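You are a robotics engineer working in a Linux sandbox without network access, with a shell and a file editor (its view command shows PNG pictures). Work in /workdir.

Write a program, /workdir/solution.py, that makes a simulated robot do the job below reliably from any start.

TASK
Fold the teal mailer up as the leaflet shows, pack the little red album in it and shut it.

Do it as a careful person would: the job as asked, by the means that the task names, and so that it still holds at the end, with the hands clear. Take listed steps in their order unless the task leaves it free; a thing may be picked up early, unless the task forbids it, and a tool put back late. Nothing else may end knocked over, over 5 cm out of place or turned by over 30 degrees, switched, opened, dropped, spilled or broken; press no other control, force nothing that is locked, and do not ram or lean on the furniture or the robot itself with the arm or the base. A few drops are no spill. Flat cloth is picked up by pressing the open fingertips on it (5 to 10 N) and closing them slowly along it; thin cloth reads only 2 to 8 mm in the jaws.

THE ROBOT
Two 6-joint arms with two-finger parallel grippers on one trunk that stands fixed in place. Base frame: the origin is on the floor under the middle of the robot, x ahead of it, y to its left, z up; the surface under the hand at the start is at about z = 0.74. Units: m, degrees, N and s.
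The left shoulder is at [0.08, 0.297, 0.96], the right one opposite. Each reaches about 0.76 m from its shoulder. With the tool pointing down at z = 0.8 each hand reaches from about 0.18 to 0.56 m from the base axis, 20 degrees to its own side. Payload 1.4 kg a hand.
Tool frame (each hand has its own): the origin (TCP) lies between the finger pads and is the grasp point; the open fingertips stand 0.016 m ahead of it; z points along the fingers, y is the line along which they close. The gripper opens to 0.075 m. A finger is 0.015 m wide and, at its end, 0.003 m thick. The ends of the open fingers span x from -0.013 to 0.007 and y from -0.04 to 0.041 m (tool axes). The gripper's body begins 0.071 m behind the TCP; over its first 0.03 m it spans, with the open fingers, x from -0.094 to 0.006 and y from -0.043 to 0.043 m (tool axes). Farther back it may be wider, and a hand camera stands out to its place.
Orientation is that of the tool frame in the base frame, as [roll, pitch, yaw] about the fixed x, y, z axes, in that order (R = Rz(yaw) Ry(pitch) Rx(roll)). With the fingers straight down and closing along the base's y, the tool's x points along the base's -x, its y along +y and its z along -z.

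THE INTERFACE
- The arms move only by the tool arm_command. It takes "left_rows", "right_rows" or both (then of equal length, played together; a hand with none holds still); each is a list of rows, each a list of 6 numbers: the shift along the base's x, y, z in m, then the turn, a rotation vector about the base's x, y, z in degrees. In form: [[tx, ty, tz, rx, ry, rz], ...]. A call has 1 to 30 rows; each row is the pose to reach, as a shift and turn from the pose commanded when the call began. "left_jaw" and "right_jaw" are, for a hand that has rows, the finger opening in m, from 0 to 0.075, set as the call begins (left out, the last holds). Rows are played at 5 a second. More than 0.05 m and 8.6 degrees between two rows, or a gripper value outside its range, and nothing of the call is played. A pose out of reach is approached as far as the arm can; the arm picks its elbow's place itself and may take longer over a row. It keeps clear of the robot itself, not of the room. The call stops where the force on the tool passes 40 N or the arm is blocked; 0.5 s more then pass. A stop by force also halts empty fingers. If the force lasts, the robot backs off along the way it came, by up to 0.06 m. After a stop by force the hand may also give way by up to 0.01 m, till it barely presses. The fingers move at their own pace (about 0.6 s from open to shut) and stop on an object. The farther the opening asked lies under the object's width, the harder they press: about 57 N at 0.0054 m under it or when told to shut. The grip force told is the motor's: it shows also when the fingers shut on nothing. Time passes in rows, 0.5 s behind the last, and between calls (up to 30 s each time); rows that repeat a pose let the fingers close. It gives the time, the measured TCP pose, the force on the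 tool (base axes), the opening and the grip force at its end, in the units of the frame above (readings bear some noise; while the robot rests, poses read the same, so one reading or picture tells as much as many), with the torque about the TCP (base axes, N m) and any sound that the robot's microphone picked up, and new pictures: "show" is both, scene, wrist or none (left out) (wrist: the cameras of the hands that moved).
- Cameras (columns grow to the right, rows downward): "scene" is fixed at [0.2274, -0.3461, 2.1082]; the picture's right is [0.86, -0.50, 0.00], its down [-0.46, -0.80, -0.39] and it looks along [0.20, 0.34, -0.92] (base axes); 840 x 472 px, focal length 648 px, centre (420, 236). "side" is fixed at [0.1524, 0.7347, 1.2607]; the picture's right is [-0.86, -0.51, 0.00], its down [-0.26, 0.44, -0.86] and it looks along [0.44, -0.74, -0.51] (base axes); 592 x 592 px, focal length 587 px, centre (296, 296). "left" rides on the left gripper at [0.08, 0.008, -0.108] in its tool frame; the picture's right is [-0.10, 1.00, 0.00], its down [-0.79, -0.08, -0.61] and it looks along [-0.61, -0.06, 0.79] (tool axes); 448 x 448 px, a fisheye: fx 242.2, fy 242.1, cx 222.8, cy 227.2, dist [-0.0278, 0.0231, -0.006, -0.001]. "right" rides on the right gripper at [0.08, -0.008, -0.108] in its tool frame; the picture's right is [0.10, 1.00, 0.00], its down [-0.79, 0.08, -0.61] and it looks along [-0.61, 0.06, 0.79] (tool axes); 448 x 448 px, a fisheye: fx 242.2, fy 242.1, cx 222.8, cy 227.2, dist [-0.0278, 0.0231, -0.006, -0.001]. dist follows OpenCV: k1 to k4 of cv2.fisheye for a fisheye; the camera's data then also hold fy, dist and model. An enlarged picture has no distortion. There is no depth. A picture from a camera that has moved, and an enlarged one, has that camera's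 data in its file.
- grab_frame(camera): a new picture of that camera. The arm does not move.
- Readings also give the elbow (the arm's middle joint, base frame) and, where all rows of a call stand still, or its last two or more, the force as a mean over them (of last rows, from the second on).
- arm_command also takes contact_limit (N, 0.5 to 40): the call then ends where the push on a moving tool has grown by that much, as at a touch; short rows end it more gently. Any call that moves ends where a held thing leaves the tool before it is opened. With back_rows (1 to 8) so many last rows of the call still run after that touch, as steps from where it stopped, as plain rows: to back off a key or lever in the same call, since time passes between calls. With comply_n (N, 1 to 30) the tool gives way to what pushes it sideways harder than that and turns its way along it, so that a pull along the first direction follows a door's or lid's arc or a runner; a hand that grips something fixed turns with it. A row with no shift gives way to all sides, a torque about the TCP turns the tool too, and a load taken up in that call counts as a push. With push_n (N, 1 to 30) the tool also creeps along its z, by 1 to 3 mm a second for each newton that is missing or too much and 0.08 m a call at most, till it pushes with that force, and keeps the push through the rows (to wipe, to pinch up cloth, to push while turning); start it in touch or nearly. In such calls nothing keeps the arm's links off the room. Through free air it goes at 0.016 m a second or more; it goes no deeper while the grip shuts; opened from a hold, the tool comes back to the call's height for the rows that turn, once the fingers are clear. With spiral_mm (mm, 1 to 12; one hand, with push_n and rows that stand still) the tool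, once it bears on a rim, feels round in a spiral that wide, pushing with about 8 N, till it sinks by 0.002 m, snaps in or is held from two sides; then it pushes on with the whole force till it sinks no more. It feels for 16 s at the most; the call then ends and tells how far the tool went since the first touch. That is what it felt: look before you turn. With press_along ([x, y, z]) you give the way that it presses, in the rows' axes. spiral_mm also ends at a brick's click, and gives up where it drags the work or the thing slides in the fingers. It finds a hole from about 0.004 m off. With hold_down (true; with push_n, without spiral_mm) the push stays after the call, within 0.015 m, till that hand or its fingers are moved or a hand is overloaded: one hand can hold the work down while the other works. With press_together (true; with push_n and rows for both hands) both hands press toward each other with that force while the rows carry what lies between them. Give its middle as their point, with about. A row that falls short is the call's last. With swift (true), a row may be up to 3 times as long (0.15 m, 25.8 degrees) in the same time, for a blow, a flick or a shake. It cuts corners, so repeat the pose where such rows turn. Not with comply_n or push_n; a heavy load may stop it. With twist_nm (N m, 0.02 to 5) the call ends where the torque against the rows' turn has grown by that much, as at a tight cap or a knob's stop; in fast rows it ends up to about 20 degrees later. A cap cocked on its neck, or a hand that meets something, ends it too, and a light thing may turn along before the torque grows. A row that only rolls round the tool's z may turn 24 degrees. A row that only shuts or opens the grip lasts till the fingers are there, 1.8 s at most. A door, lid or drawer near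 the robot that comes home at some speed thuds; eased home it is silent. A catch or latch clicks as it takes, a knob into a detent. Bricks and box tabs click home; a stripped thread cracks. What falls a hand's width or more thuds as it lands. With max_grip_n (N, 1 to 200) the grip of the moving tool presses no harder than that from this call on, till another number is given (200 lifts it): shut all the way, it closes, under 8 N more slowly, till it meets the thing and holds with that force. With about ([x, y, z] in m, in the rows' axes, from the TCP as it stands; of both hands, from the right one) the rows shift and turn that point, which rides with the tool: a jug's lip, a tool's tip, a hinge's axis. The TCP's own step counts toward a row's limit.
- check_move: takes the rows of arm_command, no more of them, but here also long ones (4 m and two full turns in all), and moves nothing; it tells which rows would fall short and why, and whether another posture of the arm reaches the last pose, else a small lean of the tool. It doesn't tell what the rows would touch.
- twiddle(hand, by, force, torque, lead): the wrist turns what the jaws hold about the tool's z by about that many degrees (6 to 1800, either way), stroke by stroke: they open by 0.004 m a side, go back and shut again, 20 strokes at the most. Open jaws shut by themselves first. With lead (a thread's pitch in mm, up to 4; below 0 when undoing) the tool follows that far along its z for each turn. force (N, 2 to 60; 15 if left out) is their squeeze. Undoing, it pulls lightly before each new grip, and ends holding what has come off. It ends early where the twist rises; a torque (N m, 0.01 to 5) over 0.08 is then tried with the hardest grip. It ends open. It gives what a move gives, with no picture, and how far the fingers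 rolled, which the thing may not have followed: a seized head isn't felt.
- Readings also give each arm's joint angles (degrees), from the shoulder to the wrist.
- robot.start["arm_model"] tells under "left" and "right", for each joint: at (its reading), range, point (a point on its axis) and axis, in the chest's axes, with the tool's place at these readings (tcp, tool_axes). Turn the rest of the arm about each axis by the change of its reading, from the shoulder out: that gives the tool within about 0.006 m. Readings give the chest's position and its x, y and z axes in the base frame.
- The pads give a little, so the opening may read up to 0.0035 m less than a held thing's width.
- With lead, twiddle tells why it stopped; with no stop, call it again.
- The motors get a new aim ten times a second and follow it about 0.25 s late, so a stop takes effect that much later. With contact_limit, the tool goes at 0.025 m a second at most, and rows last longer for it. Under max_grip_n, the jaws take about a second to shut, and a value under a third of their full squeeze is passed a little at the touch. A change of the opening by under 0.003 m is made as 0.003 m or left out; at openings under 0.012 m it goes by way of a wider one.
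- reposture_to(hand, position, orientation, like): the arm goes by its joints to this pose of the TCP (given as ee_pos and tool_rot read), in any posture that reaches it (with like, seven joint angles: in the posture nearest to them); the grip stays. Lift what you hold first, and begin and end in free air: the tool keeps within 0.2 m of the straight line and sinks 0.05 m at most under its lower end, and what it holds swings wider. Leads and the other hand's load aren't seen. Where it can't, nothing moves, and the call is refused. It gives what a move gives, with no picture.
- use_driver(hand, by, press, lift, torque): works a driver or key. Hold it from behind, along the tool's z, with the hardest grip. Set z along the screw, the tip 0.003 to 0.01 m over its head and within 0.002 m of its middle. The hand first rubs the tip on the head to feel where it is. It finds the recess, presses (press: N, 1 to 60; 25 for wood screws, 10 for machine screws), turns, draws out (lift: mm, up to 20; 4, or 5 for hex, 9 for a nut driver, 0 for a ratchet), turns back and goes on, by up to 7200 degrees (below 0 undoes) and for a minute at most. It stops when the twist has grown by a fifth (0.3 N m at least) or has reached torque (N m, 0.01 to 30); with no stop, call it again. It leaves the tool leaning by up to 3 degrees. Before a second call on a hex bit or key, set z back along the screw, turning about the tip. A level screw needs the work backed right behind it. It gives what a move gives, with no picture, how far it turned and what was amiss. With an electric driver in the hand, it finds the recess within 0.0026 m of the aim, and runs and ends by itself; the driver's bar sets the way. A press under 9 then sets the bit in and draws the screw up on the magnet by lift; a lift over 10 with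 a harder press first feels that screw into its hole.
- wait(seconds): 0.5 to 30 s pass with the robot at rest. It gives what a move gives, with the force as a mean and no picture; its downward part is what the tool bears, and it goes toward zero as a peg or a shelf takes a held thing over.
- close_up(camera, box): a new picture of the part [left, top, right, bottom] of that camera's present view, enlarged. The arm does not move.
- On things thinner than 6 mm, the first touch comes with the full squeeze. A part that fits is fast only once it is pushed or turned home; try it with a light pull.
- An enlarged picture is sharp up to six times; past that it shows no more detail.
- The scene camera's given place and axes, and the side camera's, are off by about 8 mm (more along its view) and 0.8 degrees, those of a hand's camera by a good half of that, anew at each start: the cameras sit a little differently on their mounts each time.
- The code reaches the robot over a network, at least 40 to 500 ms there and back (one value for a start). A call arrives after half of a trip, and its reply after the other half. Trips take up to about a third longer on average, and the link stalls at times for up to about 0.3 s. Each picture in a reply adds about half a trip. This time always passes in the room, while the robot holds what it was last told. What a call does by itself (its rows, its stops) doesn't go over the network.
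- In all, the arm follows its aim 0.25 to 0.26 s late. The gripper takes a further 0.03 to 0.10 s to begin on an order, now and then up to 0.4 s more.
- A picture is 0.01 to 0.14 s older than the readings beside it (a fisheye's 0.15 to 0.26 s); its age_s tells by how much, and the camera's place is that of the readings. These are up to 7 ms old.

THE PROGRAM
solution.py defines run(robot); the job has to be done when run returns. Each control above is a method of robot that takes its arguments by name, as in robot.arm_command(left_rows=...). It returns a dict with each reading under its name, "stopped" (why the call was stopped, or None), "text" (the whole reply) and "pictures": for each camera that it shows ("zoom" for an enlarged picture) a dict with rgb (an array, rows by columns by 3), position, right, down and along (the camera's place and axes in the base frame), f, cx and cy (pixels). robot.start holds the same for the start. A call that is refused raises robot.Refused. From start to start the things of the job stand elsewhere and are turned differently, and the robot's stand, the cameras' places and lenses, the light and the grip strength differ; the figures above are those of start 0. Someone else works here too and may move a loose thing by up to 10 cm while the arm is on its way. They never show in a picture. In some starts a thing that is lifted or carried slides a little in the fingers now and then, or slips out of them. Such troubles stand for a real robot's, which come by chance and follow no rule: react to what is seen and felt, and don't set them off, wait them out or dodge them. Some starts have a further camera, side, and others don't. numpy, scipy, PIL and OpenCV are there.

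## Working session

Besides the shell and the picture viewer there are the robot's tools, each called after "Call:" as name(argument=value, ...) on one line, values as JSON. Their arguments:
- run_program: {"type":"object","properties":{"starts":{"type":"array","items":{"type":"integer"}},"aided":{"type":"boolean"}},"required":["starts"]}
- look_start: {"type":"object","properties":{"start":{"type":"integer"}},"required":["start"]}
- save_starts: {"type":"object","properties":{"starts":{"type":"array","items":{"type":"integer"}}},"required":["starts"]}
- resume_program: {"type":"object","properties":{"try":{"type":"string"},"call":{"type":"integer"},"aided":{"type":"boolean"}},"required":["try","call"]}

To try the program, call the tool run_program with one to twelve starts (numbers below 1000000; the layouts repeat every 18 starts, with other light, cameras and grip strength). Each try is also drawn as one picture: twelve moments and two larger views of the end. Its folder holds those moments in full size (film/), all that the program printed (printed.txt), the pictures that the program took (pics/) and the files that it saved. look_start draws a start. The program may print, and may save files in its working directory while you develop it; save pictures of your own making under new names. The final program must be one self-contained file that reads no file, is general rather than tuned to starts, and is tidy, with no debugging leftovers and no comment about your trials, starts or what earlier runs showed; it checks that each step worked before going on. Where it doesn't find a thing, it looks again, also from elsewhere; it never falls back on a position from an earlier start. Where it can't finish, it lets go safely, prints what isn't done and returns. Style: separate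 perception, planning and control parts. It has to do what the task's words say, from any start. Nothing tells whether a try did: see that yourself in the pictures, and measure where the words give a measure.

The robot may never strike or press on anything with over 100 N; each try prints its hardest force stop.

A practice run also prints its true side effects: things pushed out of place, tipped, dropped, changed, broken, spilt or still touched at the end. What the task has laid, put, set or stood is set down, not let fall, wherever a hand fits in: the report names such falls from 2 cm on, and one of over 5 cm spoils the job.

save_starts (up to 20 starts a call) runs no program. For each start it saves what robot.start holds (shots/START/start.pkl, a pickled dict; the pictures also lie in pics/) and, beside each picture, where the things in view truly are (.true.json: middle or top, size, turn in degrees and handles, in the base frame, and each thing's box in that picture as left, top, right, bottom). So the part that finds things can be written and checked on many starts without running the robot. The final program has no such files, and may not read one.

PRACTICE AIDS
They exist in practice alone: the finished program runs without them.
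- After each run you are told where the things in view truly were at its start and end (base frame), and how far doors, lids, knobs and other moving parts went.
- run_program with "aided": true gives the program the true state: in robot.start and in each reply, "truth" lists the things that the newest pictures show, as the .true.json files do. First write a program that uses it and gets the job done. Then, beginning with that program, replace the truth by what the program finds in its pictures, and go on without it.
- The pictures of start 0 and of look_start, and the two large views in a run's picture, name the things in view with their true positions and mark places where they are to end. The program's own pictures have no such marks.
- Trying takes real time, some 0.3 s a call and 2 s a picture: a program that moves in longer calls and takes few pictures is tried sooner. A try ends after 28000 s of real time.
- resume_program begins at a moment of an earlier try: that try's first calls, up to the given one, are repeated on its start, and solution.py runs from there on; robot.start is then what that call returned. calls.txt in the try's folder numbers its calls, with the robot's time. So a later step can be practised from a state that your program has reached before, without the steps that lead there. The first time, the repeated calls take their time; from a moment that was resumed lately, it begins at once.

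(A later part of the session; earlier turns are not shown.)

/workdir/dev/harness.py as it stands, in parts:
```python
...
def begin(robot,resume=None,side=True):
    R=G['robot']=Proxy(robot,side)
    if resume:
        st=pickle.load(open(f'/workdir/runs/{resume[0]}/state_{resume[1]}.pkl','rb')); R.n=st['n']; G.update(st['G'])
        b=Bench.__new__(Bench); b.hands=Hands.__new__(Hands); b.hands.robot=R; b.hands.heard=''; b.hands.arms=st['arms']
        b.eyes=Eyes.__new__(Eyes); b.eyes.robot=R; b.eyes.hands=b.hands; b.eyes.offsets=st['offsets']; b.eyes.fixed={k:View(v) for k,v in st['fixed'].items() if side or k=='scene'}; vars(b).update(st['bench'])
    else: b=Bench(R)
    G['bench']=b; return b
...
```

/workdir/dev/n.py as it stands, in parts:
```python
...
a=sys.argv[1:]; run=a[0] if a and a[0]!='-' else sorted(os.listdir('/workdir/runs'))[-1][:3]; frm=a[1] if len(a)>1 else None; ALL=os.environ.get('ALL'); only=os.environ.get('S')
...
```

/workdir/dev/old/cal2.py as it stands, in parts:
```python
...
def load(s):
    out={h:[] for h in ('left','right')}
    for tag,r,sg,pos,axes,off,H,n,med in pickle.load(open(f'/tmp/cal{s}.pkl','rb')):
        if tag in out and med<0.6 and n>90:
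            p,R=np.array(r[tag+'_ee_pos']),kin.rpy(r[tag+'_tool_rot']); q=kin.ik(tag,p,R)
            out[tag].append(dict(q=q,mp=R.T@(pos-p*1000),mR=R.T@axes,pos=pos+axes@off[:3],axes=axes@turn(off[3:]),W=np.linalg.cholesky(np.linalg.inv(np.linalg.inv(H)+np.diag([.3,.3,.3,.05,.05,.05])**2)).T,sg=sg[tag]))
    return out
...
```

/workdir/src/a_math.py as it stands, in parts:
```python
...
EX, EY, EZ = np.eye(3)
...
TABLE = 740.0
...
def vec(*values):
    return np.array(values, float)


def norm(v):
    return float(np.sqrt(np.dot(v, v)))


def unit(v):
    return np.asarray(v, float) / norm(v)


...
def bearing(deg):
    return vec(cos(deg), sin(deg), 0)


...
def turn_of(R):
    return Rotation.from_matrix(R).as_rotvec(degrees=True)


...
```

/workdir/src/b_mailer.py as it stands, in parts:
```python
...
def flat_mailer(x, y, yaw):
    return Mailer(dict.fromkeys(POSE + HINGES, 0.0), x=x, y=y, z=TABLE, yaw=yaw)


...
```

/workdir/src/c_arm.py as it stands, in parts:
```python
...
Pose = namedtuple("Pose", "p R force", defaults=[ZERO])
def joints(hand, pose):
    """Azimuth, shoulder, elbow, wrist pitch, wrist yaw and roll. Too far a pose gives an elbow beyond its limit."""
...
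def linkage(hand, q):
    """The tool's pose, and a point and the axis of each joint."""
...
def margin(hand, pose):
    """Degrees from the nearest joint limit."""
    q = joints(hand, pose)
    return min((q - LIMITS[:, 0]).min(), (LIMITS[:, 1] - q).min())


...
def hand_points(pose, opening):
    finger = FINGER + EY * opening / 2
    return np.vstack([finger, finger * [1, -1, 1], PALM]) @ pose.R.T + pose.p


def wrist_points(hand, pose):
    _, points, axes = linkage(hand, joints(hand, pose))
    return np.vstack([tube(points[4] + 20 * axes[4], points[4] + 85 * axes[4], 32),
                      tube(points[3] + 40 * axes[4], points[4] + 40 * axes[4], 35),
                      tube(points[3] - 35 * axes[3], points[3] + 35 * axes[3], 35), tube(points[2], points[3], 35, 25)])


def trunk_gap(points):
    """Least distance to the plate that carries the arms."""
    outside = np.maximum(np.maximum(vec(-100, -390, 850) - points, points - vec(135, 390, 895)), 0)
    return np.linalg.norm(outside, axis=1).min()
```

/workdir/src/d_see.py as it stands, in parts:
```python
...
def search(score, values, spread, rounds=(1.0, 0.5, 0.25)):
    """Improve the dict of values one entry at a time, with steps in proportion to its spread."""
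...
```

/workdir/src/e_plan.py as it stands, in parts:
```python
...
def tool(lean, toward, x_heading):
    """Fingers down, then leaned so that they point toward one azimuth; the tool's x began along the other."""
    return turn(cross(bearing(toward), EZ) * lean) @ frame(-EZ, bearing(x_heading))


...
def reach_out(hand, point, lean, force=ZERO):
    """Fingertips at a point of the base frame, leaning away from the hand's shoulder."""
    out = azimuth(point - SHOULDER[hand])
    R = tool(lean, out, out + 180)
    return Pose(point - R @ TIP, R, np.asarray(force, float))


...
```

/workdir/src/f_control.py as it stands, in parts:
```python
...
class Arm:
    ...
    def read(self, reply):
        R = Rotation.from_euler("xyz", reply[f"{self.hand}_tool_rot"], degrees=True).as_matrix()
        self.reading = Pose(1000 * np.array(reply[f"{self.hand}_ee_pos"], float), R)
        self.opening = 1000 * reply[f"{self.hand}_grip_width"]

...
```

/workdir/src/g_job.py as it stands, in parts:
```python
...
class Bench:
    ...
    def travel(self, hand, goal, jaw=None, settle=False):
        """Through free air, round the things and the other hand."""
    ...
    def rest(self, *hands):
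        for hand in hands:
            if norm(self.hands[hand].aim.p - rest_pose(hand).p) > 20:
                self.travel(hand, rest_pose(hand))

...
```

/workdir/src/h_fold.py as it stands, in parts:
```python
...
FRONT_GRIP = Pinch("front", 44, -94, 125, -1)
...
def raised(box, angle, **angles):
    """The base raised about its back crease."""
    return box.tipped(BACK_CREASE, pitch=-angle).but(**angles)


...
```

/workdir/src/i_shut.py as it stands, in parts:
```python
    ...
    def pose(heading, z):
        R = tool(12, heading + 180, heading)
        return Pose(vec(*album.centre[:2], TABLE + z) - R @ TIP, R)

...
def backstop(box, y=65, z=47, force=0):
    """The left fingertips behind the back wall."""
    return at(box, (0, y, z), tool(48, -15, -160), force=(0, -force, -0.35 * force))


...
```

```bash
cd /workdir; for s in 1 2 4 7 10 11; do echo "## $s"; grep -E "SETBACK|Trace|Error|^   !" runs/097_start$s/notes.txt | cut -c1-260 | tail -4; done; S=4 python dev/n.py 097 crease_back | tail; S=7 python dev/n.py 097 place_album; S=11 python dev/n.py 097 set_mailer_aside
```

```text
## 1
   ! 463 ["right hand out of reach, approached as far as the arm can: row 11 (row 11: the arm would meet the robot's body; short by 0.005 m and 2.0 degrees)"]
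   ! 482 ['right hand out of reach, approached as far as the arm can: row 15 (row 15: the arm would meet the other arm; short by 0.004 m and 0.0 degrees)']
   ! 485 ['right hand out of reach, approached as far as the arm can: row 2 (row 2: the arm would meet the other arm; short by 0.01 m and 2.0 degrees)']
SETBACK bend_tuck the tuck flap's crease did not give at call 498
## 2
   ! 299 ['heard: click, click']
   ! 386 ['heard: click, click']
   ! 559 ['stopped in row 4 (right hand): the held thing left the tool; the commanded pose is now the measured one']
SETBACK enter_tuck the tuck flap did not go in behind the front wall at call 601
## 4
   ! 152 ['stopped in row 9 (right hand): the force on the tool passed its limit at 40 N (the readings are from after the stop); the commanded pose is now the me']
SETBACK crease_back_wall a move was stopped: stopped in row 9 (right hand): the force on the tool passed its limit at 40 N (the readings are from after the stop); the commanded pose is now the measured one at call 152
## 7
   ! 364 ["left hand out of reach, approached as far as the arm can: row 5 (row 5: the arm would meet the robot's body; short by 0.008 m and 0.0 degrees)"]
   ! 370 ["left hand out of reach, approached as far as the arm can: row 1 (row 1: the arm would meet the robot's body; short by 0.015 m and 0.0 degrees)"]
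   ! 419 ["left hand out of reach, approached as far as the arm can: row 2 (row 2: the arm would meet the robot's body; short by 0.02 m and 5.0 degrees)"]
SETBACK fold_wings the left hand missed the left wing panel at call 428
## 10
   ! 274 ['heard: click, click']
   ! 363 ['heard: click, click']
   ! 496 ['stopped in row 1 (left hand): the arm was blocked (hand on something outside); the commanded pose is now the measured one']
SETBACK bend_tuck a move was stopped: stopped in row 1 (left hand): the arm was blocked (hand on something outside); the commanded pose is now the measured one at call 496
## 11
   ! 345 ['heard: click, click']
   ! 370 ["left hand out of reach, approached as far as the arm can: row 1 (row 1: the arm would meet the robot's body; short by 0.022 m and 1.0 degrees)"]
   ! 399 ['stopped in row 6 (right hand): the held thing left the tool; the commanded pose is now the measured one']
SETBACK place_album a move was stopped: stopped in row 6 (right hand): the held thing left the tool; the commanded pose is now the measured one at call 399
## start4
! 152 ['stopped in row 9 (right hand): the force on the tool passed its limit at 40 N (the readings are from after the stop); the commanded pose is now the me']
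SETBACK crease_back_wall a move was stopped: stopped in row 9 (right hand): the force on the tool passed its limit at 40 N (the readings are from after the stop); the com
## start7
! 419 ["left hand out of reach, approached as far as the arm can: row 2 (row 2: the arm would meet the robot's body; short by 0.02 m and 5.0 degrees)"]
[425] [377 103] -90 n777 b13 | f=89 lt=80(+10) li=100(-10) b=89 rt=80(+10)
SETBACK fold_wings the left hand missed the left wing panel at call 428
## start11
[373] album (([613., -180., 751.]), 69) (([1.7, 1.8]), 0)
[379] album (([619., -174., 751.]), 78) (([7.4, 7.3]), 9)
[385] album (([513., -126., 751.]), 77) (([3.2, 2.7]), 1)
[390] album (([512., -127., 751.]), 77) (([2.6, 1.7]), 1)
[393] album r [216 128 10] e=[-1 1 3] F=[0 -2 3] w=55.4
=== pick_album 393
! 399 ['stopped in row 6 (right hand): the held thing left the tool; the commanded pose is now the measured one']
SETBACK place_album a move was stopped: stopped in row 6 (right hand): the held thing left the tool; the commanded pose is now the measured one at call 399
```

```bash
cd /workdir; for s in 1 2 7 10 11; do echo "## $s"; grep -E "seat|lever|squeeze" runs/097_start$s/notes.txt | sed 's/[lr][fb]e=[-0-9]* //g; s/  */ /g' | cut -c1-120 | head -9; done
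```

```text
## 1
 [255] squeeze l [-89 -5 23] e=[-2 7 5] F=[-1 1 2] w=8.6
 [256] peek squeeze: b=85 lo=90 lt=70 li=110 f=87
 [258] lever l [-94 -5 22] e=[0 0 0] F=[-2 -2 4] w=13.9
 [259] peek lever: b=85 lo=90 lt=80 li=101 f=87
 [269] seat l [-89 -18 52] e=[-2 -6 -4] F=[-1 -1 19] w=0.0
 [270] peek seat: b=88 lt=80 li=100 f=88
 [348] squeeze r [82 -4 25] e=[-5 8 10] F=[-2 3 1] w=8.6
 [349] peek squeeze: lt=80 li=100 f=88 ro=90 ri=106 rt=74
 [350] lever r [85 -5 22] e=[-5 7 8] F=[ 4 -1 18] w=13.4
## 2
 [297] squeeze l [-89 -4 24] e=[-1 8 7] F=[-2 0 1] w=8.9
 [298] peek squeeze: b=86 lo=90 lt=72 li=108 f=88
 [299] lever l [-93 -4 22] e=[-3 8 6] F=[-4 0 18] w=14.8
 [300] peek lever: b=86 lo=90 lt=80 li=101 f=88
 [310] seat l [-92 -16 55] e=[-5 -4 -2] F=[-1 -2 18] w=0.0
 [311] peek seat: b=88 lt=80 li=99 f=88
 [384] squeeze r [85 -7 19] e=[-3 5 4] F=[0 0 0] w=8.7
 [385] peek squeeze: lt=80 li=100 f=88 ro=90 rt=74 ri=107
 [386] lever r [ 87 -10 15] e=[-2 2 1] F=[ 5 0 16] w=14.1
## 7
 [254] squeeze l [-87 -8 22] e=[1 4 4] F=[-1 1 0] w=8.7
 [255] peek squeeze: lo=90 f=86 lt=68 li=112 b=86
 [256] lever l [-90 -9 19] e=[-1 3 3] F=[-4 1 18] w=14.4
 [257] peek lever: lo=90 f=86 lt=80 li=101 b=86
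 [266] seat l [-91 -16 53] e=[-3 -4 -4] F=[ 0 -1 19] w=0.0
 [267] peek seat: f=87 lt=80 li=99 b=88
 [343] squeeze r [85 -6 23] e=[-3 6 7] F=[-1 2 2] w=8.7
 [344] peek squeeze: f=88 lt=80 li=100 ro=90 rt=71 ri=109
 [345] lever r [88 -7 22] e=[-2 5 7] F=[ 4 -1 19] w=13.5
## 10
 [272] squeeze l [-86 -8 22] e=[1 4 5] F=[0 1 0] w=8.8
 [273] peek squeeze: b=86 lo=90 lt=69 f=86 li=111 lfe=90
 [274] lever l [-89 -10 18] e=[1 3 3] F=[-4 1 17] w=14.0
 [275] peek lever: b=86 lo=90 lt=80 f=86 li=100 lfe=90
 [284] seat l [-92 -18 51] e=[-4 -6 -5] F=[ 0 0 14] w=0.0
 [285] peek seat: b=88 lt=80 f=87 li=99
 [361] squeeze r [82 -6 24] e=[-5 6 8] F=[-2 1 1] w=8.8
 [362] peek squeeze: lt=80 f=88 li=100 ro=90 rt=73 ri=107 rfe=90
 [363] lever r [85 -7 21] e=[-4 5 6] F=[ 4 -1 19] w=13.3
## 11
 [251] squeeze l [-89 -6 23] e=[-1 5 5] F=[-2 1 1] w=8.8
 [252] peek squeeze: lo=90 lt=69 li=111 f=87 b=83
 [254] lever l [-93 -5 22] e=[0 0 0] F=[-2 -2 1] w=13.4
 [255] peek lever: lo=90 lt=80 li=101 f=87 b=84
 [265] seat l [-87 -19 53] e=[ 0 -6 -3] F=[ 1 -1 18] w=0.0
 [266] peek seat: lt=80 li=100 f=87 b=88
 [343] squeeze r [84 -8 20] e=[-3 4 5] F=[0 2 0] w=8.5
 [344] peek squeeze: lt=80 li=100 f=87 ro=90 rt=70 ri=110 rbe=90
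 [345] lever r [87 -9 17] e=[-2 3 3] F=[ 4 1 17] w=14.3
```

```bash
cd /workdir; ALL=1 S=4 python dev/n.py 097 lay_out; ls runs/097_start4/ | head -30; tail -5 runs/097_start4/calls.txt | cut -c1-300
```

```text
## start4
[102] [390 72] -81 n801 b5 |
[108] [391 74] -81 n751 b4 | dxy=[1 2] lbe=0(-5)
[122] [392 74] -81 n823 b2 | lt=19
flap 19.886033249068316
[131] [386 73] -83 z66 p-18 r3 n868 b3 | dxy=[0 2] 8 lt=26 b=4
[140] [383 74] -79 z3 p-3 n823 b3 | tilt=3 lt=21 f=52
grips r:44,-79,122
=== take_front_wall 140
[145] [374 52] -84 z46 p-18 n749 b2 | dxy=[2 0] 5 lt=21 b=4(+3) f=37(-4) rfe=0(-5)
! 152 ['stopped in row 9 (right hand): the force on the tool passed its limit at 40 N (the readings are from after the stop); the commanded pose is now the me']
SETBACK crease_back_wall a move was stopped: stopped in row 9 (right hand): the force on the tool passed its limit at 40 N (the readings are from after the stop); the com
calls.txt
film
film.png
look_0066.jpg
look_0066.pkl
look_0086.jpg
look_0086.pkl
look_0095.jpg
look_0095.pkl
look_0102.jpg
look_0102.pkl
look_0108.jpg
look_0108.pkl
look_0122.jpg
look_0122.pkl
look_0131.jpg
look_0131.pkl
look_0140.jpg
look_0140.pkl
look_0145.jpg
look_0145.pkl
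notes.txt
pics
printed.txt
sightings.pkl
solution.py
state_140.pkl
state_62.pkl
state_96.pkl
148 263.3 s arm_command
149 264.1 s arm_command
150 265.9 s arm_command
151 268.7 s arm_command
152 271.0 s arm_command
```

```bash
cd /workdir; ls runs/097_start4/film; cat runs/097_start4/printed.txt | tail -5; cat dev/mont.py | head -20; python - <<'E'
import cv2,glob,numpy as np
f=sorted(glob.glob('/workdir/runs/097_start4/film/*'))
im=cv2.imread('/workdir/runs/097_start4/film.png'); print(im.shape)
E
```

```text
00_0s.png
01_23s.png
02_37s.png
03_60s.png
04_84s.png
05_109s.png
06_123s.png
07_148s.png
08_176s.png
09_212s.png
10_236s.png
11_271s.png
#!/usr/bin/env python3
"""mont.py RUN pattern cols size [slice]"""
import sys,glob,cv2,numpy as np,os
run=sorted(glob.glob(f'/workdir/runs/{sys.argv[1]}*'))[-1] if sys.argv[1]!='last' else sorted(glob.glob('/workdir/runs/*'))[-1]
fs=sorted(glob.glob(f'{run}/{sys.argv[2]}')); cols=int(sys.argv[3]); S=int(sys.argv[4])
if len(sys.argv)>5:
    a=sys.argv[5]
    fs=[fs[int(i)] for i in a.split(',')] if ':' not in a else eval(f'fs[{a}]')
ims=[]
for f in fs:
    im=cv2.imread(f);H,W=im.shape[:2]
    if W>H: im=im[:,(W-H)//2:(W+H)//2]
    im=cv2.resize(im,(S,S),interpolation=cv2.INTER_AREA)
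    for c,t in (((0,0,0),3),((255,255,255),1)): cv2.putText(im,os.path.basename(f)[:-4],(3,14),0,0.45,c,t)
    ims.append(im)
while len(ims)%cols: ims.append(np.zeros((S,S,3),np.uint8))
if os.path.exists('/tmp/a.png'): os.remove('/tmp/a.png')
cv2.imwrite('/tmp/a.png',np.vstack([np.hstack(ims[i:i+cols]) for i in range(0,len(ims),cols)])); print(run,len(fs))
(1000, 1280, 3)
```

View /workdir/runs/097_start4/film/11_271s.png

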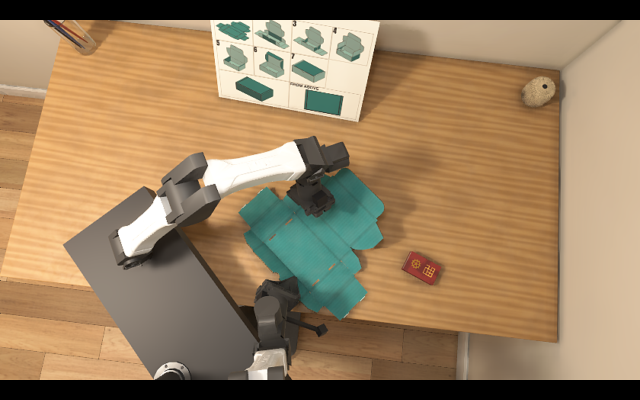

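```bash
cd /workdir; cat src/c_arm.py | sed -n 1,113p | grep -vE '^\s*$' | sed -n 1,200p | tail -62; grep -h "grips r" runs/097_start*/notes.txt | head -30 | tr '\n' ';'; python - <<'E'
import sys; sys.path.insert(0,'/workdir/src')
from i_shut import *
for g in (FRONT_GRIP,FRONT_GRIP._replace(y=-79,heading=122)):
  flat=flat_mailer(374,52,-84)
  for ang,fr in ((42,28),(20,35),(10,42),(0,50),(0,55)):
    p=g.pose(raised(flat,ang,front=fr,back=35)); print(g.y,ang,fr,(hand_points(p,2)[:,2].min()-TABLE).round(),(wrist_points('right',p)[:,2].min()-TABLE).round(),joints('right',p).round(),round(margin('right',p)))
E
```

```text
               np.degrees(np.arcsin(np.clip(R[1, 2], -1, 1))), azimuth((R[:, 0] @ x, R[:, 0] @ cross(R[:, 2], x))))
def linkage(hand, q):
    """The tool's pose, and a point and the axis of each joint."""
    pitch = q[1] + q[2] + q[3]
    links = [vec(sin(a), 0, cos(a)) for a in (q[1], q[1] + q[2] - ELBOW_BEND, pitch)]
    points = np.cumsum([ZERO, 20 * EX, UPPER_ARM * links[0], FOREARM * links[1], WRIST * links[2], ZERO], 0)
    z, x0 = links[2] * cos(q[4]) + EY * sin(q[4]), vec(cos(pitch), 0, -sin(pitch))
    x = x0 * cos(q[5]) + cross(z, x0) * sin(q[5])
    A = turn(EZ * q[0])
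    R, points = A @ np.array([x, cross(z, x), z]).T, points @ A.T + SHOULDER[hand]
    return Pose(points[4] + R @ WRIST_TO_TCP, R), points, np.array([EZ, EY, EY, EY, -x0, z]) @ A.T
def margin(hand, pose):
    """Degrees from the nearest joint limit."""
    q = joints(hand, pose)
    return min((q - LIMITS[:, 0]).min(), (LIMITS[:, 1] - q).min())
class ArmErrors:
    """How an arm differs from its readings: joint zeros, shift and tilt of its foot, seat of its camera."""
    USUAL = vec(0, 1, 0, 0, 0, 0, 0, 0, 0, 0, -1, 0, 0, 0, 0, 0, 0)
    SPREAD = vec(0.6, 0.8, 0.5, 2, 2, 2, 8, 5, 5, 0.4, 0.4, 5, 5, 5, 0.5, 0.5, 0.5)
    def __init__(self, hand, values=np.zeros(17)):
        self.hand, self.zeros, self.shift, self.seat = hand, values[:6], values[6:9], values[11:]
        self.tilt = turn([*values[9:11], 0])
    def true_pose(self, reading, travel):
        """travel holds the sign of each joint's last motion."""
        p, R, _ = linkage(self.hand, joints(self.hand, reading) + self.zeros - BACKLASH * travel)[0]
        return Pose(self.tilt @ (p - SHOULDER[self.hand]) + SHOULDER[self.hand] + self.shift, self.tilt @ R)
    def read_joints(self, pose):
        p = self.tilt.T @ (pose.p - self.shift - SHOULDER[self.hand]) + SHOULDER[self.hand]
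        return joints(self.hand, Pose(p, self.tilt.T @ pose.R)) - self.zeros
    def true_camera(self, position, axes, reading, travel):
        true = self.true_pose(reading, travel)
        R = true.R @ reading.R.T
        return true.p + R @ (position - reading.p + axes @ self.seat[:3]), R @ axes @ turn(self.seat[3:])
def block(near, far, step):
    """Points on the frustum between two rectangles, each given as x0, x1, y0, y1, z."""
    points, layers = [], np.linspace(near, far, int(abs(near[4] - far[4]) / step) + 2)
    for x0, x1, y0, y1, z in layers:
        for x in np.linspace(x0, x1, int((x1 - x0) / step) + 2):
            points += [(x, y, z) for y in np.linspace(y0, y1, int((y1 - y0) / step) + 2)
                       if x in (x0, x1) or y in (y0, y1) or z in (near[4], far[4])]
    return np.array(points)
def tube(a, b, radius, step=16):
    around = np.linspace(0, 360, max(3, int(6.3 * radius / step)), endpoint=False)
    ring = np.c_[cos(around), sin(around), 0 * around] @ frame(b - a, vec(3, 5, 8)).T * radius
    return np.vstack([(np.linspace(a, b, int(norm(b - a) / step) + 2)[:, None] + ring).reshape(-1, 3), a, b])
FINGER = np.vstack([block((-8, 5, 0, 2.5, 16), (-35, 6, 0, 11, -20), 8), block((-35, 6, 0, 11, -20), (-60, 6, 0, 26, -48), 14),
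                    block((-60, 6, 0, 26, -48), (-94, 6, 0, 26, -58), 16), block((-94, 6, 0, 26, -58), (-94, 6, 0, 26, -75), 18)])
PALM = np.vstack([block((-94, 6, -43, 43, -71), (-94, 6, -43, 43, -95), 16), tube(vec(-44, 0, -90), vec(-44, 0, -195), 30),
                  block((70, 98, -20, 20, -100), (70, 98, -20, 20, -130), 15), tube(vec(-15, 0, -140), vec(80, 0, -120), 7),
                  block((-95, -70, -12, 12, -95), (-95, -70, -12, 12, -125), 15)])
def hand_points(pose, opening):
    finger = FINGER + EY * opening / 2
    return np.vstack([finger, finger * [1, -1, 1], PALM]) @ pose.R.T + pose.p
def wrist_points(hand, pose):
    _, points, axes = linkage(hand, joints(hand, pose))
    return np.vstack([tube(points[4] + 20 * axes[4], points[4] + 85 * axes[4], 32),
                      tube(points[3] + 40 * axes[4], points[4] + 40 * axes[4], 35),
                      tube(points[3] - 35 * axes[3], points[3] + 35 * axes[3], 35), tube(points[2], points[3], 35, 25)])
def trunk_gap(points):
    """Least distance to the plate that carries the arms."""
    outside = np.maximum(np.maximum(vec(-100, -390, 850) - points, points - vec(135, 390, 895)), 0)
    return np.linalg.norm(outside, axis=1).min()
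   grips r:52,-81,122;   grips r:52,-78,121;   grips r:52,-77,121 l:-102,182,-35;   grips r:47,259,-112;   grips r:49,-80,122;   grips r:50,-76,122;   grips r:50,-74,122 l:-102,183,-35;   grips r:49,257,-112;   grips r:46,-79,122;   grips r:46,-77,122;   grips r:46,-75,122 l:-104,181,-36;   grips r:56,-82,122;   grips r:56,-78,122;   grips r:56,-77,122 l:-102,180,-35;   grips r:51,258,-111;   grips r:44,-79,122;   grips r:44,-85,124;   grips r:45,-81,124;   grips r:44,-80,124 l:-104,182,-35;-94 42 28 97.0 252.0 [ 46.  14. 126.   2.  15. -51.] 49
-94 20 35 55.0 196.0 [ 55.  18. 146. -32.   1. -52.] 29
-94 10 42 35.0 172.0 [ 57.  24. 149. -43.  -2. -52.] 26
-94 0 50 14.0 147.0 [ 59.  32. 150. -52.  -4. -52.] 25
-94 0 55 15.0 156.0 [ 56.  28. 147. -44.   0. -51.] 28
-79 42 28 83.0 239.0 [ 47.  18. 125.   2.  12. -51.] 50
-79 20 35 43.0 186.0 [ 55.  22. 143. -31.  -1. -52.] 32
-79 10 42 23.0 161.0 [ 57.  28. 146. -41.  -4. -52.] 29
-79 0 50 2.0 137.0 [ 58.  35. 147. -50.  -6. -52.] 28
-79 0 55 3.0 145.0 [ 56.  32. 144. -42.  -2. -51.] 31
```

```bash
cd /workdir; ALL=1 S=7 W=200 python dev/n.py 097 roll_right_wall; sed -n '362,374p;414,430p' runs/097_start7/calls.txt | tr '\n' ';'; python dev/mont.py 097_start7 'look_042*.jpg' 1 400; python - <<'E'
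import cv2,glob
f=sorted(glob.glob('/workdir/runs/097_start7/look_042*.jpg'))[-1]; cv2.imwrite('/tmp/a.png',cv2.imread(f)); print(f)
E
```

```text
## start7
! 364 ["left hand out of reach, approached as far as the arm can: row 5 (row 5: the arm would meet the robot's body; short by 0.008 m and 0.0 degrees)"]
[369] [381 87] -90 n701 b10 | f=89 lt=80(+10) li=100(-10) rt=80(+10) ri=99(-9)
! 370 ["left hand out of reach, approached as far as the arm can: row 1 (row 1: the arm would meet the robot's body; short by 0.015 m and 0.0 degrees)"]
=== set_mailer_aside 371
[373] album (([614., -179., 751.]), -31) (([-1.6, -1. ]), 0)
[379] album (([665., -167., 751.]), -22) (([49.6, 11.4]), 9)
[385] album (([624., -175., 751.]), -26) (([8.1, 3.7]), 5)
[390] album (([620., -177., 751.]), -30) (([4.4, 1.2]), 1)
[396] album (([491., -137., 751.]), -22) (([-1.5, 0.1]), 0)
[401] album (([492., -136., 751.]), -22) (([-0.5, 1.3]), 0)
[404] album r [223 112 7] e=[1 0 -1] F=[0 1 5] w=55.5
=== pick_album 404
[409] [381 87] -91 n675 b6 | f=89 lt=80(+10) li=100(-10) b=89
[411] down r [8 2 15] e=[3 -3 0] F=[2 -1 6] w=55.5
[417] [377 104] -90 n659 b15 | f=89 lt=80(+10) li=100(-10) rt=80(+10) ri=99(-9)
album in box (([14., 6., 14.]), (-1.1945041628261919))
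=== place_album 418
! 419 ["left hand out of reach, approached as far as the arm can: row 2 (row 2: the arm would meet the robot's body; short by 0.02 m and 5.0 degrees)"]
[425] [377 103] -90 n777 b13 | f=89 lt=80(+10) li=100(-10) b=89 rt=80(+10)
SETBACK fold_wings the left hand missed the left wing panel at call 428
362 610.8 s arm_command;363 612.5 s arm_command;364 614.1 s arm_command;365 615.0 s reposture_to;366 615.1 s close_up;367 615.4 s close_up;368 615.7 s grab_frame;369 615.9 s grab_frame;370 617.3 s arm_command;371 618.2 s reposture_to;372 618.4 s close_up;373 618.6 s grab_frame;374 624.9 s arm_command;414 681.9 s close_up;415 682.1 s close_up;416 682.4 s grab_frame;417 682.6 s grab_frame;418 683.1 s grab_frame;419 684.5 s arm_command;420 685.3 s reposture_to;421 690.0 s arm_command;422 690.2 s close_up;423 690.4 s close_up;424 690.7 s grab_frame;425 690.9 s grab_frame;426 695.6 s arm_command;427 696.8 s arm_command;428 698.9 s arm_command;/workdir/runs/097_start7 1
/workdir/runs/097_start7/look_0425.jpg
```

View /tmp/a.png

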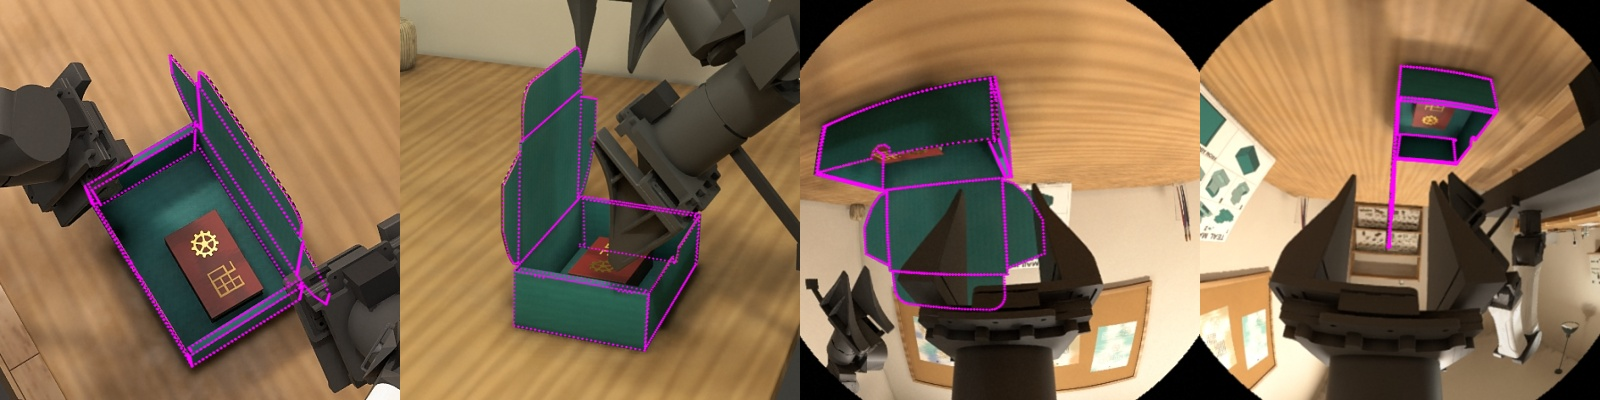

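```bash
cd /workdir; python - <<'E'
import sys,pickle; sys.path.insert(0,'/workdir/src')
from i_shut import *
np.set_printoptions(precision=0,suppress=True)
for run,n in (('097_start7',371),('097_start7',418),('097_start11',None)):
    import glob
    if n is None: n=sorted(int(f.split('_')[-1][:-4]) for f in glob.glob(f'runs/{run}/state_*.pkl'))[-2]
    st=pickle.load(open(f'runs/{run}/state_{n}.pkl','rb')); a=st['arms']['left']; p=a.reading
    H=hand_points(p,a.opening); W=wrist_points('left',p)
    def near(P):
        o=np.maximum(np.maximum(vec(-100,-390,850)-P,P-vec(135,390,895)),0); i=np.linalg.norm(o,axis=1).argmin(); return P[i],((P[i]-p.p)@p.R)
    print(run,n,p.p,joints('left',p),trunk_gap(H).round(),near(H),trunk_gap(W).round(),near(W),linkage('left',joints('left',p))[1][2:5])
E
ALL=1 S=1 W=200 python dev/n.py 097 fold_wings | cut -c1-150
```

```text
097_start7 371 [328. 179. 831.] [-34.  -4. 156. -12.  24. -29.] 30.0 (array([165., 192., 851.]), array([  98.,   20., -130.])) 113.0 (array([ 174.,  181., 1001.]), array([ -15.,    4., -228.])) [[  60.  300. 1223.]
 [ 200.  206. 1035.]
 [ 239.  180.  978.]]
097_start7 418 [327. 183. 830.] [-34.  -4. 156. -11.  25. -28.] 30.0 (array([165., 194., 852.]), array([  98.,   20., -130.])) 114.0 (array([ 175.,  182., 1002.]), array([ -15.,    4., -228.])) [[  60.  300. 1223.]
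 [ 200.  207. 1036.]
 [ 240.  181.  979.]]
097_start11 371 [329. 171. 851.] [-36.  -9. 156. -11.  26. -28.] 31.0 (array([166., 187., 861.]), array([  98.,   20., -130.])) 121.0 (array([ 165.,  181., 1012.]), array([ -15.,    6., -229.])) [[  42.  313. 1221.]
 [ 190.  205. 1047.]
 [ 231.  175.  993.]]
## start1
[444] [453 3] -91 n533 b8 | dxy=[0 2] lw=92 lt=80(+10) l=36 li=100(-10) rw=85 ri=99(-9) rt=80(+10)
[452] [453 3] -91 n532 b10 | dxy=[1 2] lw=92 b=91 lt=80(+10) l=36 li=100(-10) f=89 rw=85(-3) rt=80(+10)
[462] [453 3] -91 n640 b10 | dxy=[-1 2] lw=85(+6) lt=80(+10) l=36 li=100(-10) rw=85 ri=99(-9) rt=80(+10)
grips r:47,259,-112
! 463 ["right hand out of reach, approached as far as the arm can: row 11 (row 11: the arm would meet the robot's body; short by 0.005 m and 2.0 degre
[465] peek lid down: lw=88 lt=80 l=82 li=100 t=-14 f=90 rw=88 ri=99 rt=80
[472] [408 4] -60 z2 n804 b3 | dxy=[0 2] lw=88 b=91 lt=80(+10) l=54 t=-4 f=90 rw=88 ri=99(-9) rt=80(+10)
=== lower_lid 472
[480] [408 3] -59 n540 b2 | lw=88 b=91 lt=80(+10) l=54 li=100(-10) t=-4 rw=88 ri=99(-9) rt=80(+10)
! 482 ['right hand out of reach, approached as far as the arm can: row 15 (row 15: the arm would meet the other arm; short by 0.004 m and 0.0 degrees)
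[483] wedge r [1 -102 79] e=[0 0 0] F=[0 0 1] w=20.0
[483] stop l [0 63 45] e=[-1 -2 -1] F=[1 2 0] w=0.0
[484] peek wedge: lw=88 b=91 lt=80 l=81 li=100 f=90 rw=88 ri=99 rt=80
! 485 ['right hand out of reach, approached as far as the arm can: row 2 (row 2: the arm would meet the other arm; short by 0.01 m and 2.0 degrees)']
[486] wedge r [2 -108 65] e=[0 0 0] F=[-1 -1 1] w=20.0
[486] stop l [-1 60 44] e=[-1 -5 -2] F=[1 3 0] w=0.0
[487] peek wedge: lw=89 b=91 lt=80 l=86 li=100 f=90 rw=89 ri=99 rt=80
[488] wedge r [2 -80 83] e=[1 12 -3] F=[1 -7 0] w=20.0
[488] stop l [2 80 45] e=[1 14 -1] F=[0 8 -1] w=0.0
[489] peek wedge: lw=88 b=91 lt=80 l=81 li=100 f=90 rw=88 ri=99 rt=80
[490] wedge r [1 -76 96] e=[0 8 -5] F=[0 -8 0] w=20.0
[490] stop l [1 81 45] e=[1 14 -1] F=[1 8 -1] w=0.0
[491] peek wedge: lw=88 b=91 lt=80 l=76 li=100 f=90 rw=88 ri=99 rt=80
[492] wedge r [3 -73 83] e=[2 -3 -3] F=[0 -7 2] w=20.0
[492] stop l [2 85 45] e=[1 19 -1] F=[-1 9 -2] w=0.0
[493] peek wedge: lw=88 b=91 lt=80 l=81 li=100 f=90 rw=88 ri=99 rt=80
[498] [428 13] -59 n497 b2 | lw=88 b=91 lt=80(+10) l=75 li=100(-10) f=90 rw=88 ri=99(-9) rt=80(+10)
SETBACK bend_tuck the tuck flap's crease did not give at call 498
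```

```bash
cd /workdir; sed -n 1,36p src/c_arm.py | grep -vE '^\s*$'; cat > solution.py <<'E'
import sys; sys.path.insert(0,'/workdir/dev')
from harness import *
def run(robot):
    b=begin(robot); H=b.hands; rnd=np.random.default_rng(0); out=[]
    def rows(hand,poses):
        a=H[hand]; return [np.r_[(c.p-a.command.p)/1000,turn_of(c.R@a.command.R.T)].tolist() for c in poses]
    def probe(kind,start,end,opening):
        try: r=robot.check_move(right_rows=rows('right',[start,end]))
        except robot.Refused as e: return
        out.append((kind,start,end,H['left'].command,H['right'].opening,H['left'].opening,r['text']))
    def rand_R(): return tool(rnd.uniform(0,65),rnd.uniform(-60,160),rnd.uniform(90,330))
    b.rest('left'); H.go('right',reach_out('right',vec(400,-330,930),0),20); H.go('left',H['left'].aim,0)
    n=0
    while n<160:
        R=rand_R(); s=Pose(vec(400,rnd.uniform(-200,20),rnd.uniform(760,900)),R); e=Pose(s.p-280*EX,R)
        if margin('right',s)>5 and margin('right',Pose(s.p-150*EX,R))>5 and trunk_gap(hand_points(s,20))>50: probe('trunk',s,e,20); n+=1
    box=flat_mailer(405,5,-58).but(z=TABLE+40)
    for L in (backstop(box),at(box,(-89,-8,42),tool(45,90,-90)),at(box,(-65,10,20),tool(35,0,-90))):
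        b.travel('left',L); n=0; Lp=H['left'].command; P=np.vstack([hand_points(Lp,0),wrist_points('left',Lp)]); T=cKDTree(P)
        while n<110:
            R=rand_R(); d=bearing(rnd.uniform(50,110)); e=Pose(Lp.p+rnd.normal(size=3)*[40,20,40]+60*d,R); s=Pose(e.p-300*d,R)
            if margin('right',s)>5 and margin('right',Pose(e.p-100*d,R))>5 and T.query(hand_points(s,20))[0].min()>50 and min(trunk_gap(hand_points(p,20)) for p in (s,e))>50: probe('hand',s,e,20); n+=1
    pickle.dump(out,open('probes.pkl','wb'))
E
```

```text
from a_math import *
HANDS = ("left", "right")
SIDE = {"left": -1, "right": 1}
OTHER = {"left": "right", "right": "left"}
SHOULDER = {"left": vec(60, 300, 960), "right": vec(60, -300, 960)}
LIMITS = np.array([[-140, 140], [-88, 118], [22, 175], [-88, 88], [-88, 88], [-118, 118.0]])
UPPER_ARM, FOREARM, WRIST, ELBOW_BEND = 264.0, 252.2, 74.1, 13.76
WRIST_TO_TCP = vec(44, 0, 166.2)
TIP = vec(-2, 0, 15.5)
BACKLASH = vec(0.17, 0.1, 0.1, 0.1, 0.1, 0.1)
Pose = namedtuple("Pose", "p R force", defaults=[ZERO])
def joints(hand, pose):
    """Azimuth, shoulder, elbow, wrist pitch, wrist yaw and roll. Too far a pose gives an elbow beyond its limit."""
    wrist = pose.p - pose.R @ WRIST_TO_TCP - SHOULDER[hand]
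    heading = azimuth(wrist)
    R = turn(-EZ * heading) @ pose.R
    pitch = np.degrees(np.arctan2(R[0, 2], R[2, 2])) % 360
    out, up = np.hypot(*wrist[:2]) - 20 - WRIST * sin(pitch), wrist[2] - WRIST * cos(pitch)
    c = (out ** 2 + up ** 2 - UPPER_ARM ** 2 - FOREARM ** 2) / (2 * UPPER_ARM * FOREARM)
    elbow = np.degrees(np.arccos(max(c, -1)) if c < 1 else 1 - c)
    bend = max(elbow, LIMITS[2, 0] - ELBOW_BEND)
    shoulder = azimuth((up, out)) - azimuth((UPPER_ARM + FOREARM * cos(bend), FOREARM * sin(bend)))
    x = vec(cos(pitch), 0, -sin(pitch))
    return vec(heading, shoulder, elbow + ELBOW_BEND, pitch - shoulder - bend - ELBOW_BEND,
               np.degrees(np.arcsin(np.clip(R[1, 2], -1, 1))), azimuth((R[:, 0] @ x, R[:, 0] @ cross(R[:, 2], x))))
def linkage(hand, q):
    """The tool's pose, and a point and the axis of each joint."""
    pitch = q[1] + q[2] + q[3]
    links = [vec(sin(a), 0, cos(a)) for a in (q[1], q[1] + q[2] - ELBOW_BEND, pitch)]
    points = np.cumsum([ZERO, 20 * EX, UPPER_ARM * links[0], FOREARM * links[1], WRIST * links[2], ZERO], 0)
```

Call:
run_program(starts=[3], aided=true)

```text
start 3: the program ran to its end; ended at 78 s after 496 calls; force stops 0; side effects: none; picture: runs/098_start3/film.png
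truly, at the start (base frame, m): teal mailer middle [0.402, 0.168, 0.741], turned -118.0 degrees; little red album middle [0.428, -0.156, 0.751], turned 89.0 degrees; teal mailer inside top [0.405, 0.166, 0.743], turned -118.0 degrees; teal mailer front wall middle [0.327, 0.208, 0.741], turned to 0.0 degrees (shut 90.0, open 0.0); teal mailer right inner wall middle [0.316, 0.01, 0.741], turned to 0.0 degrees (shut 90.0, open 0.0); teal mailer left front ear middle [0.383, 0.31, 0.741], turned to -0.0 degrees (shut 90.0, open 0.0); teal mailer right wall top middle [0.33, 0.036, 0.741], turned to 0.0 degrees (shut 90.0, open 0.0); teal mailer left outer wall middle [0.459, 0.273, 0.741], turned to -0.0 degrees (shut 90.0, open 0.0); teal mailer right outer wall middle [0.344, 0.062, 0.741], turned to -0.0 degrees (shut 90.0, open 0.0); teal mailer left wall top middle [0.473, 0.3, 0.741], turned to 0.0 degrees (shut 90.0, open 0.0); teal mailer right front ear middle [0.272, 0.106, 0.741], turned to -0.0 degrees (shut 90.0, open 0.0); teal mailer back wall middle [0.477, 0.127, 0.741], turned to -0.0 degrees (shut 90.0, open 0.0); teal mailer left inner wall middle [0.487, 0.325, 0.741], turned to 0.0 degrees (shut 90.0, open 0.0); teal mailer right back ear middle [0.42, 0.026, 0.741], turned to 0.0 degrees (shut 90.0, open 0.0); teal mailer left back ear middle [0.531, 0.23, 0.741], turned to 0.0 degrees (shut 90.0, open 0.0); teal mailer right lid wing middle [0.504, -0.003, 0.741], turned to 0.0 degrees (shut 90.0, open 0.0)
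truly, at the end (base frame, m): teal mailer middle [0.402, 0.168, 0.741], turned -118.0 degrees; little red album middle [0.428, -0.156, 0.751], turned 89.0 degrees; teal mailer inside top [0.405, 0.166, 0.743], turned -118.0 degrees; teal mailer right outer wall middle [0.344, 0.062, 0.741], turned to -0.0 degrees (shut 90.0, open 0.0); teal mailer right wall top middle [0.33, 0.036, 0.741], turned to 0.0 degrees (shut 90.0, open 0.0); teal mailer right back ear middle [0.42, 0.026, 0.741], turned to 0.0 degrees (shut 90.0, open 0.0); teal mailer right inner wall middle [0.316, 0.01, 0.741], turned to 0.0 degrees (shut 90.0, open 0.0); teal mailer right front ear middle [0.272, 0.106, 0.741], turned to -0.0 degrees (shut 90.0, open 0.0); teal mailer back wall middle [0.477, 0.127, 0.741], turned to -0.0 degrees (shut 90.0, open 0.0); teal mailer front wall middle [0.327, 0.208, 0.741], turned to 0.0 degrees (shut 90.0, open 0.0); teal mailer right lid wing middle [0.504, -0.003, 0.741], turned to 0.0 degrees (shut 90.0, open 0.0); teal mailer lid middle [0.551, 0.087, 0.741], turned to -0.0 degrees (shut 90.0, open 0.0); teal mailer left outer wall middle [0.459, 0.273, 0.741], turned to -0.0 degrees (shut 90.0, open 0.0); teal mailer left back ear middle [0.531, 0.23, 0.741], turned to 0.0 degrees (shut 90.0, open 0.0); teal mailer left front ear middle [0.383, 0.31, 0.741], turned to -0.0 degrees (shut 90.0, open 0.0); teal mailer left wall top middle [0.473, 0.3, 0.741], turned to 0.0 degrees (shut 90.0, open 0.0)
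truly, parts that move: teal mailer front wall turns from 90 (shut) to 0 (open) degrees: 0 at the start, 0 to 0 on the way, 0 at the end; teal mailer right inner wall turns from 90 (shut) to 0 (open) degrees: 0 at the start, 0 to 0 on the way, 0 at the end; teal mailer left front ear turns from 90 (shut) to 0 (open) degrees: -0 at the start, -0 to -0 on the way, -0 at the end; teal mailer right wall top turns from 90 (shut) to 0 (open) degrees: 0 at the start, 0 to 0 on the way, 0 at the end; teal mailer left outer wall turns from 90 (shut) to 0 (open) degrees: -0 at the start, -0 to -0 on the way, -0 at the end; teal mailer right outer wall turns from 90 (shut) to 0 (open) degrees: -0 at the start, -0 to -0 on the way, -0 at the end; teal mailer left wall top turns from 90 (shut) to 0 (open) degrees: 0 at the start, 0 to 0 on the way, 0 at the end; teal mailer right front ear turns from 90 (shut) to 0 (open) degrees: -0 at the start, -0 to -0 on the way, -0 at the end
```

```bash
cd /workdir; python - <<'E'
import sys,pickle,re,collections; sys.path.insert(0,'/workdir/src')
from i_shut import *
P=pickle.load(open('runs/098_start3/probes.pkl','rb')); print(len(P))
for i in (0,1,170,171): print(P[i][0],P[i][-1][:420].replace('\n',' | '))
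print(collections.Counter((p[0],*re.findall(r'row (\d): ([a-z \']+)',p[-1])) for p in P).most_common(12))
E
```

```text
490
trunk right hand would fall short: row 2 (row 2: joint 6 at its end (1 is at the shoulder); short by 0.102 m and 0.0 degrees; no clear posture reaches the last pose from here)
trunk right hand would fall short: row 2 (row 2: the arm would meet the robot's body; short by 0.01 m and 0.0 degrees; no clear posture reaches the last pose from here; it does with the tool turned by [-15.0, 3.0, -3.0] degrees about the base axes)
hand right hand would fall short: row 2 (row 2: the arm would meet the other arm; short by 0.05 m and 0.0 degrees; no clear posture reaches the last pose from here; it does with the tool turned by [7.0, -13.0, 0.0] degrees about the base axes)
hand right hand would fall short: row 2 (row 2: the arm would meet the other arm; short by 0.09 m and 0.0 degrees; no clear posture reaches the last pose from here; it does with the tool turned by [10.0, -28.0, 0.0] degrees about the base axes)
[(('hand', ('2', 'the arm would meet the other arm')), 253), (('trunk', ('2', "the arm would meet the robot's body")), 144), (('hand',), 50), (('hand', ('2', "the arm can't take that pose from this posture")), 16), (('trunk',), 13), (('hand', ('2', 'joint ')), 10), (('trunk', ('2', 'joint ')), 3), (('hand', ('2', 'the arm is stretched')), 1)]
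```

```bash
cd /workdir; cat > dev/probe_fit.py <<'E'
import sys,pickle,re,collections; sys.path.insert(0,'/workdir/src')
from i_shut import *
np.set_printoptions(precision=0,suppress=True,linewidth=160)
P=pickle.load(open('/workdir/runs/098_start3/probes.pkl','rb'))
def parts(hand,p,o):
    H=hand_points(p,o); L=(H-p.p)@p.R
    lab=np.where(L[:,2]>-50,'fing',np.where(L[:,0]>60,'cam',np.where(L[:,0]>8,'rod',np.where(L[:,2]>-96,'palm','body'))))
    W=wrist_points(hand,p); return np.vstack([H,W]),np.r_[lab,['wrist']*len(W)]
S=collections.defaultdict(list)
for kind,s,e,Lp,o,lo,t in P:
    m=re.search(r"would meet (the robot's body|the other arm); short by ([\d.]+) m",t)
    if not m: continue
    c=Pose(e.p+unit(s.p-e.p)*1000*float(m[2]),e.R); A,la=parts('right',c,o)
    if kind=='trunk':
        g=[trunk_gap(a[None]) for a in A]; i=np.argmin(g); S['trunk',la[i]].append(g[i])
    else:
        B,lb=parts('left',Lp,lo); d,j=cKDTree(B).query(A); i=d.argmin(); S[tuple(sorted((la[i],lb[j[i]])))].append(d[i])
for k,v in sorted(S.items()): print(*k,len(v),np.percentile(v,[0,25,50,75,100]))
E
python dev/probe_fit.py
```

```text
body cam 7 [2. 2. 3. 4. 4.]
body fing 4 [1. 2. 2. 2. 2.]
body wrist 7 [ 2.  5. 11. 14. 20.]
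cam cam 2 [2. 2. 3. 4. 5.]
cam fing 1 [2. 2. 2. 2. 2.]
cam palm 9 [ 1.  2.  2.  3. 10.]
cam rod 2 [3. 3. 3. 4. 4.]
cam wrist 28 [1. 3. 4. 5. 8.]
fing fing 41 [ 0.  1.  1.  2. 17.]
fing palm 47 [ 1.  1.  2.  2. 19.]
fing rod 1 [3. 3. 3. 3. 3.]
fing wrist 4 [ 4.  6.  7.  8. 11.]
palm palm 28 [ 0.  1.  2.  3. 18.]
palm rod 3 [1. 1. 1. 1. 1.]
palm wrist 39 [ 1.  5.  7. 10. 14.]
rod wrist 4 [ 3.  4.  6.  9. 13.]
trunk body 13 [ 0.  0.  8. 20. 33.]
trunk cam 45 [ 0.  0.  0. 19. 48.]
trunk fing 39 [ 0.  0. 15. 26. 46.]
trunk palm 43 [ 0.  0.  8. 19. 47.]
trunk wrist 4 [ 1. 11. 18. 22. 23.]
wrist wrist 26 [ 2.  7. 10. 16. 25.]
```

```bash
cd /workdir; sed -i "s/rows('right',\[start,end\])/rows('right',[Pose(p,start.R) for p in np.linspace(start.p,end.p,30)])/" solution.py
python - <<'E'
p='/workdir/dev/probe_fit.py'; s=open(p).read()
s=s.replace('098','099').replace('''r"would meet (the robot's body|the other arm); short by ([\\d.]+) m",t)''','''r"\\(row (\\d+): the arm would meet (?:the robot's body|the other arm); short by ([\\d.]+) m",t)''').replace("c=Pose(e.p+unit(s.p-e.p)*1000*float(m[2]),e.R)","c=Pose(s.p+(e.p-s.p)*(int(m[1])-1)/29+unit(s.p-e.p)*min(10,1000*float(m[2])),e.R)")
open(p,'w').write(s)
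E
```

```text
(no output)
```

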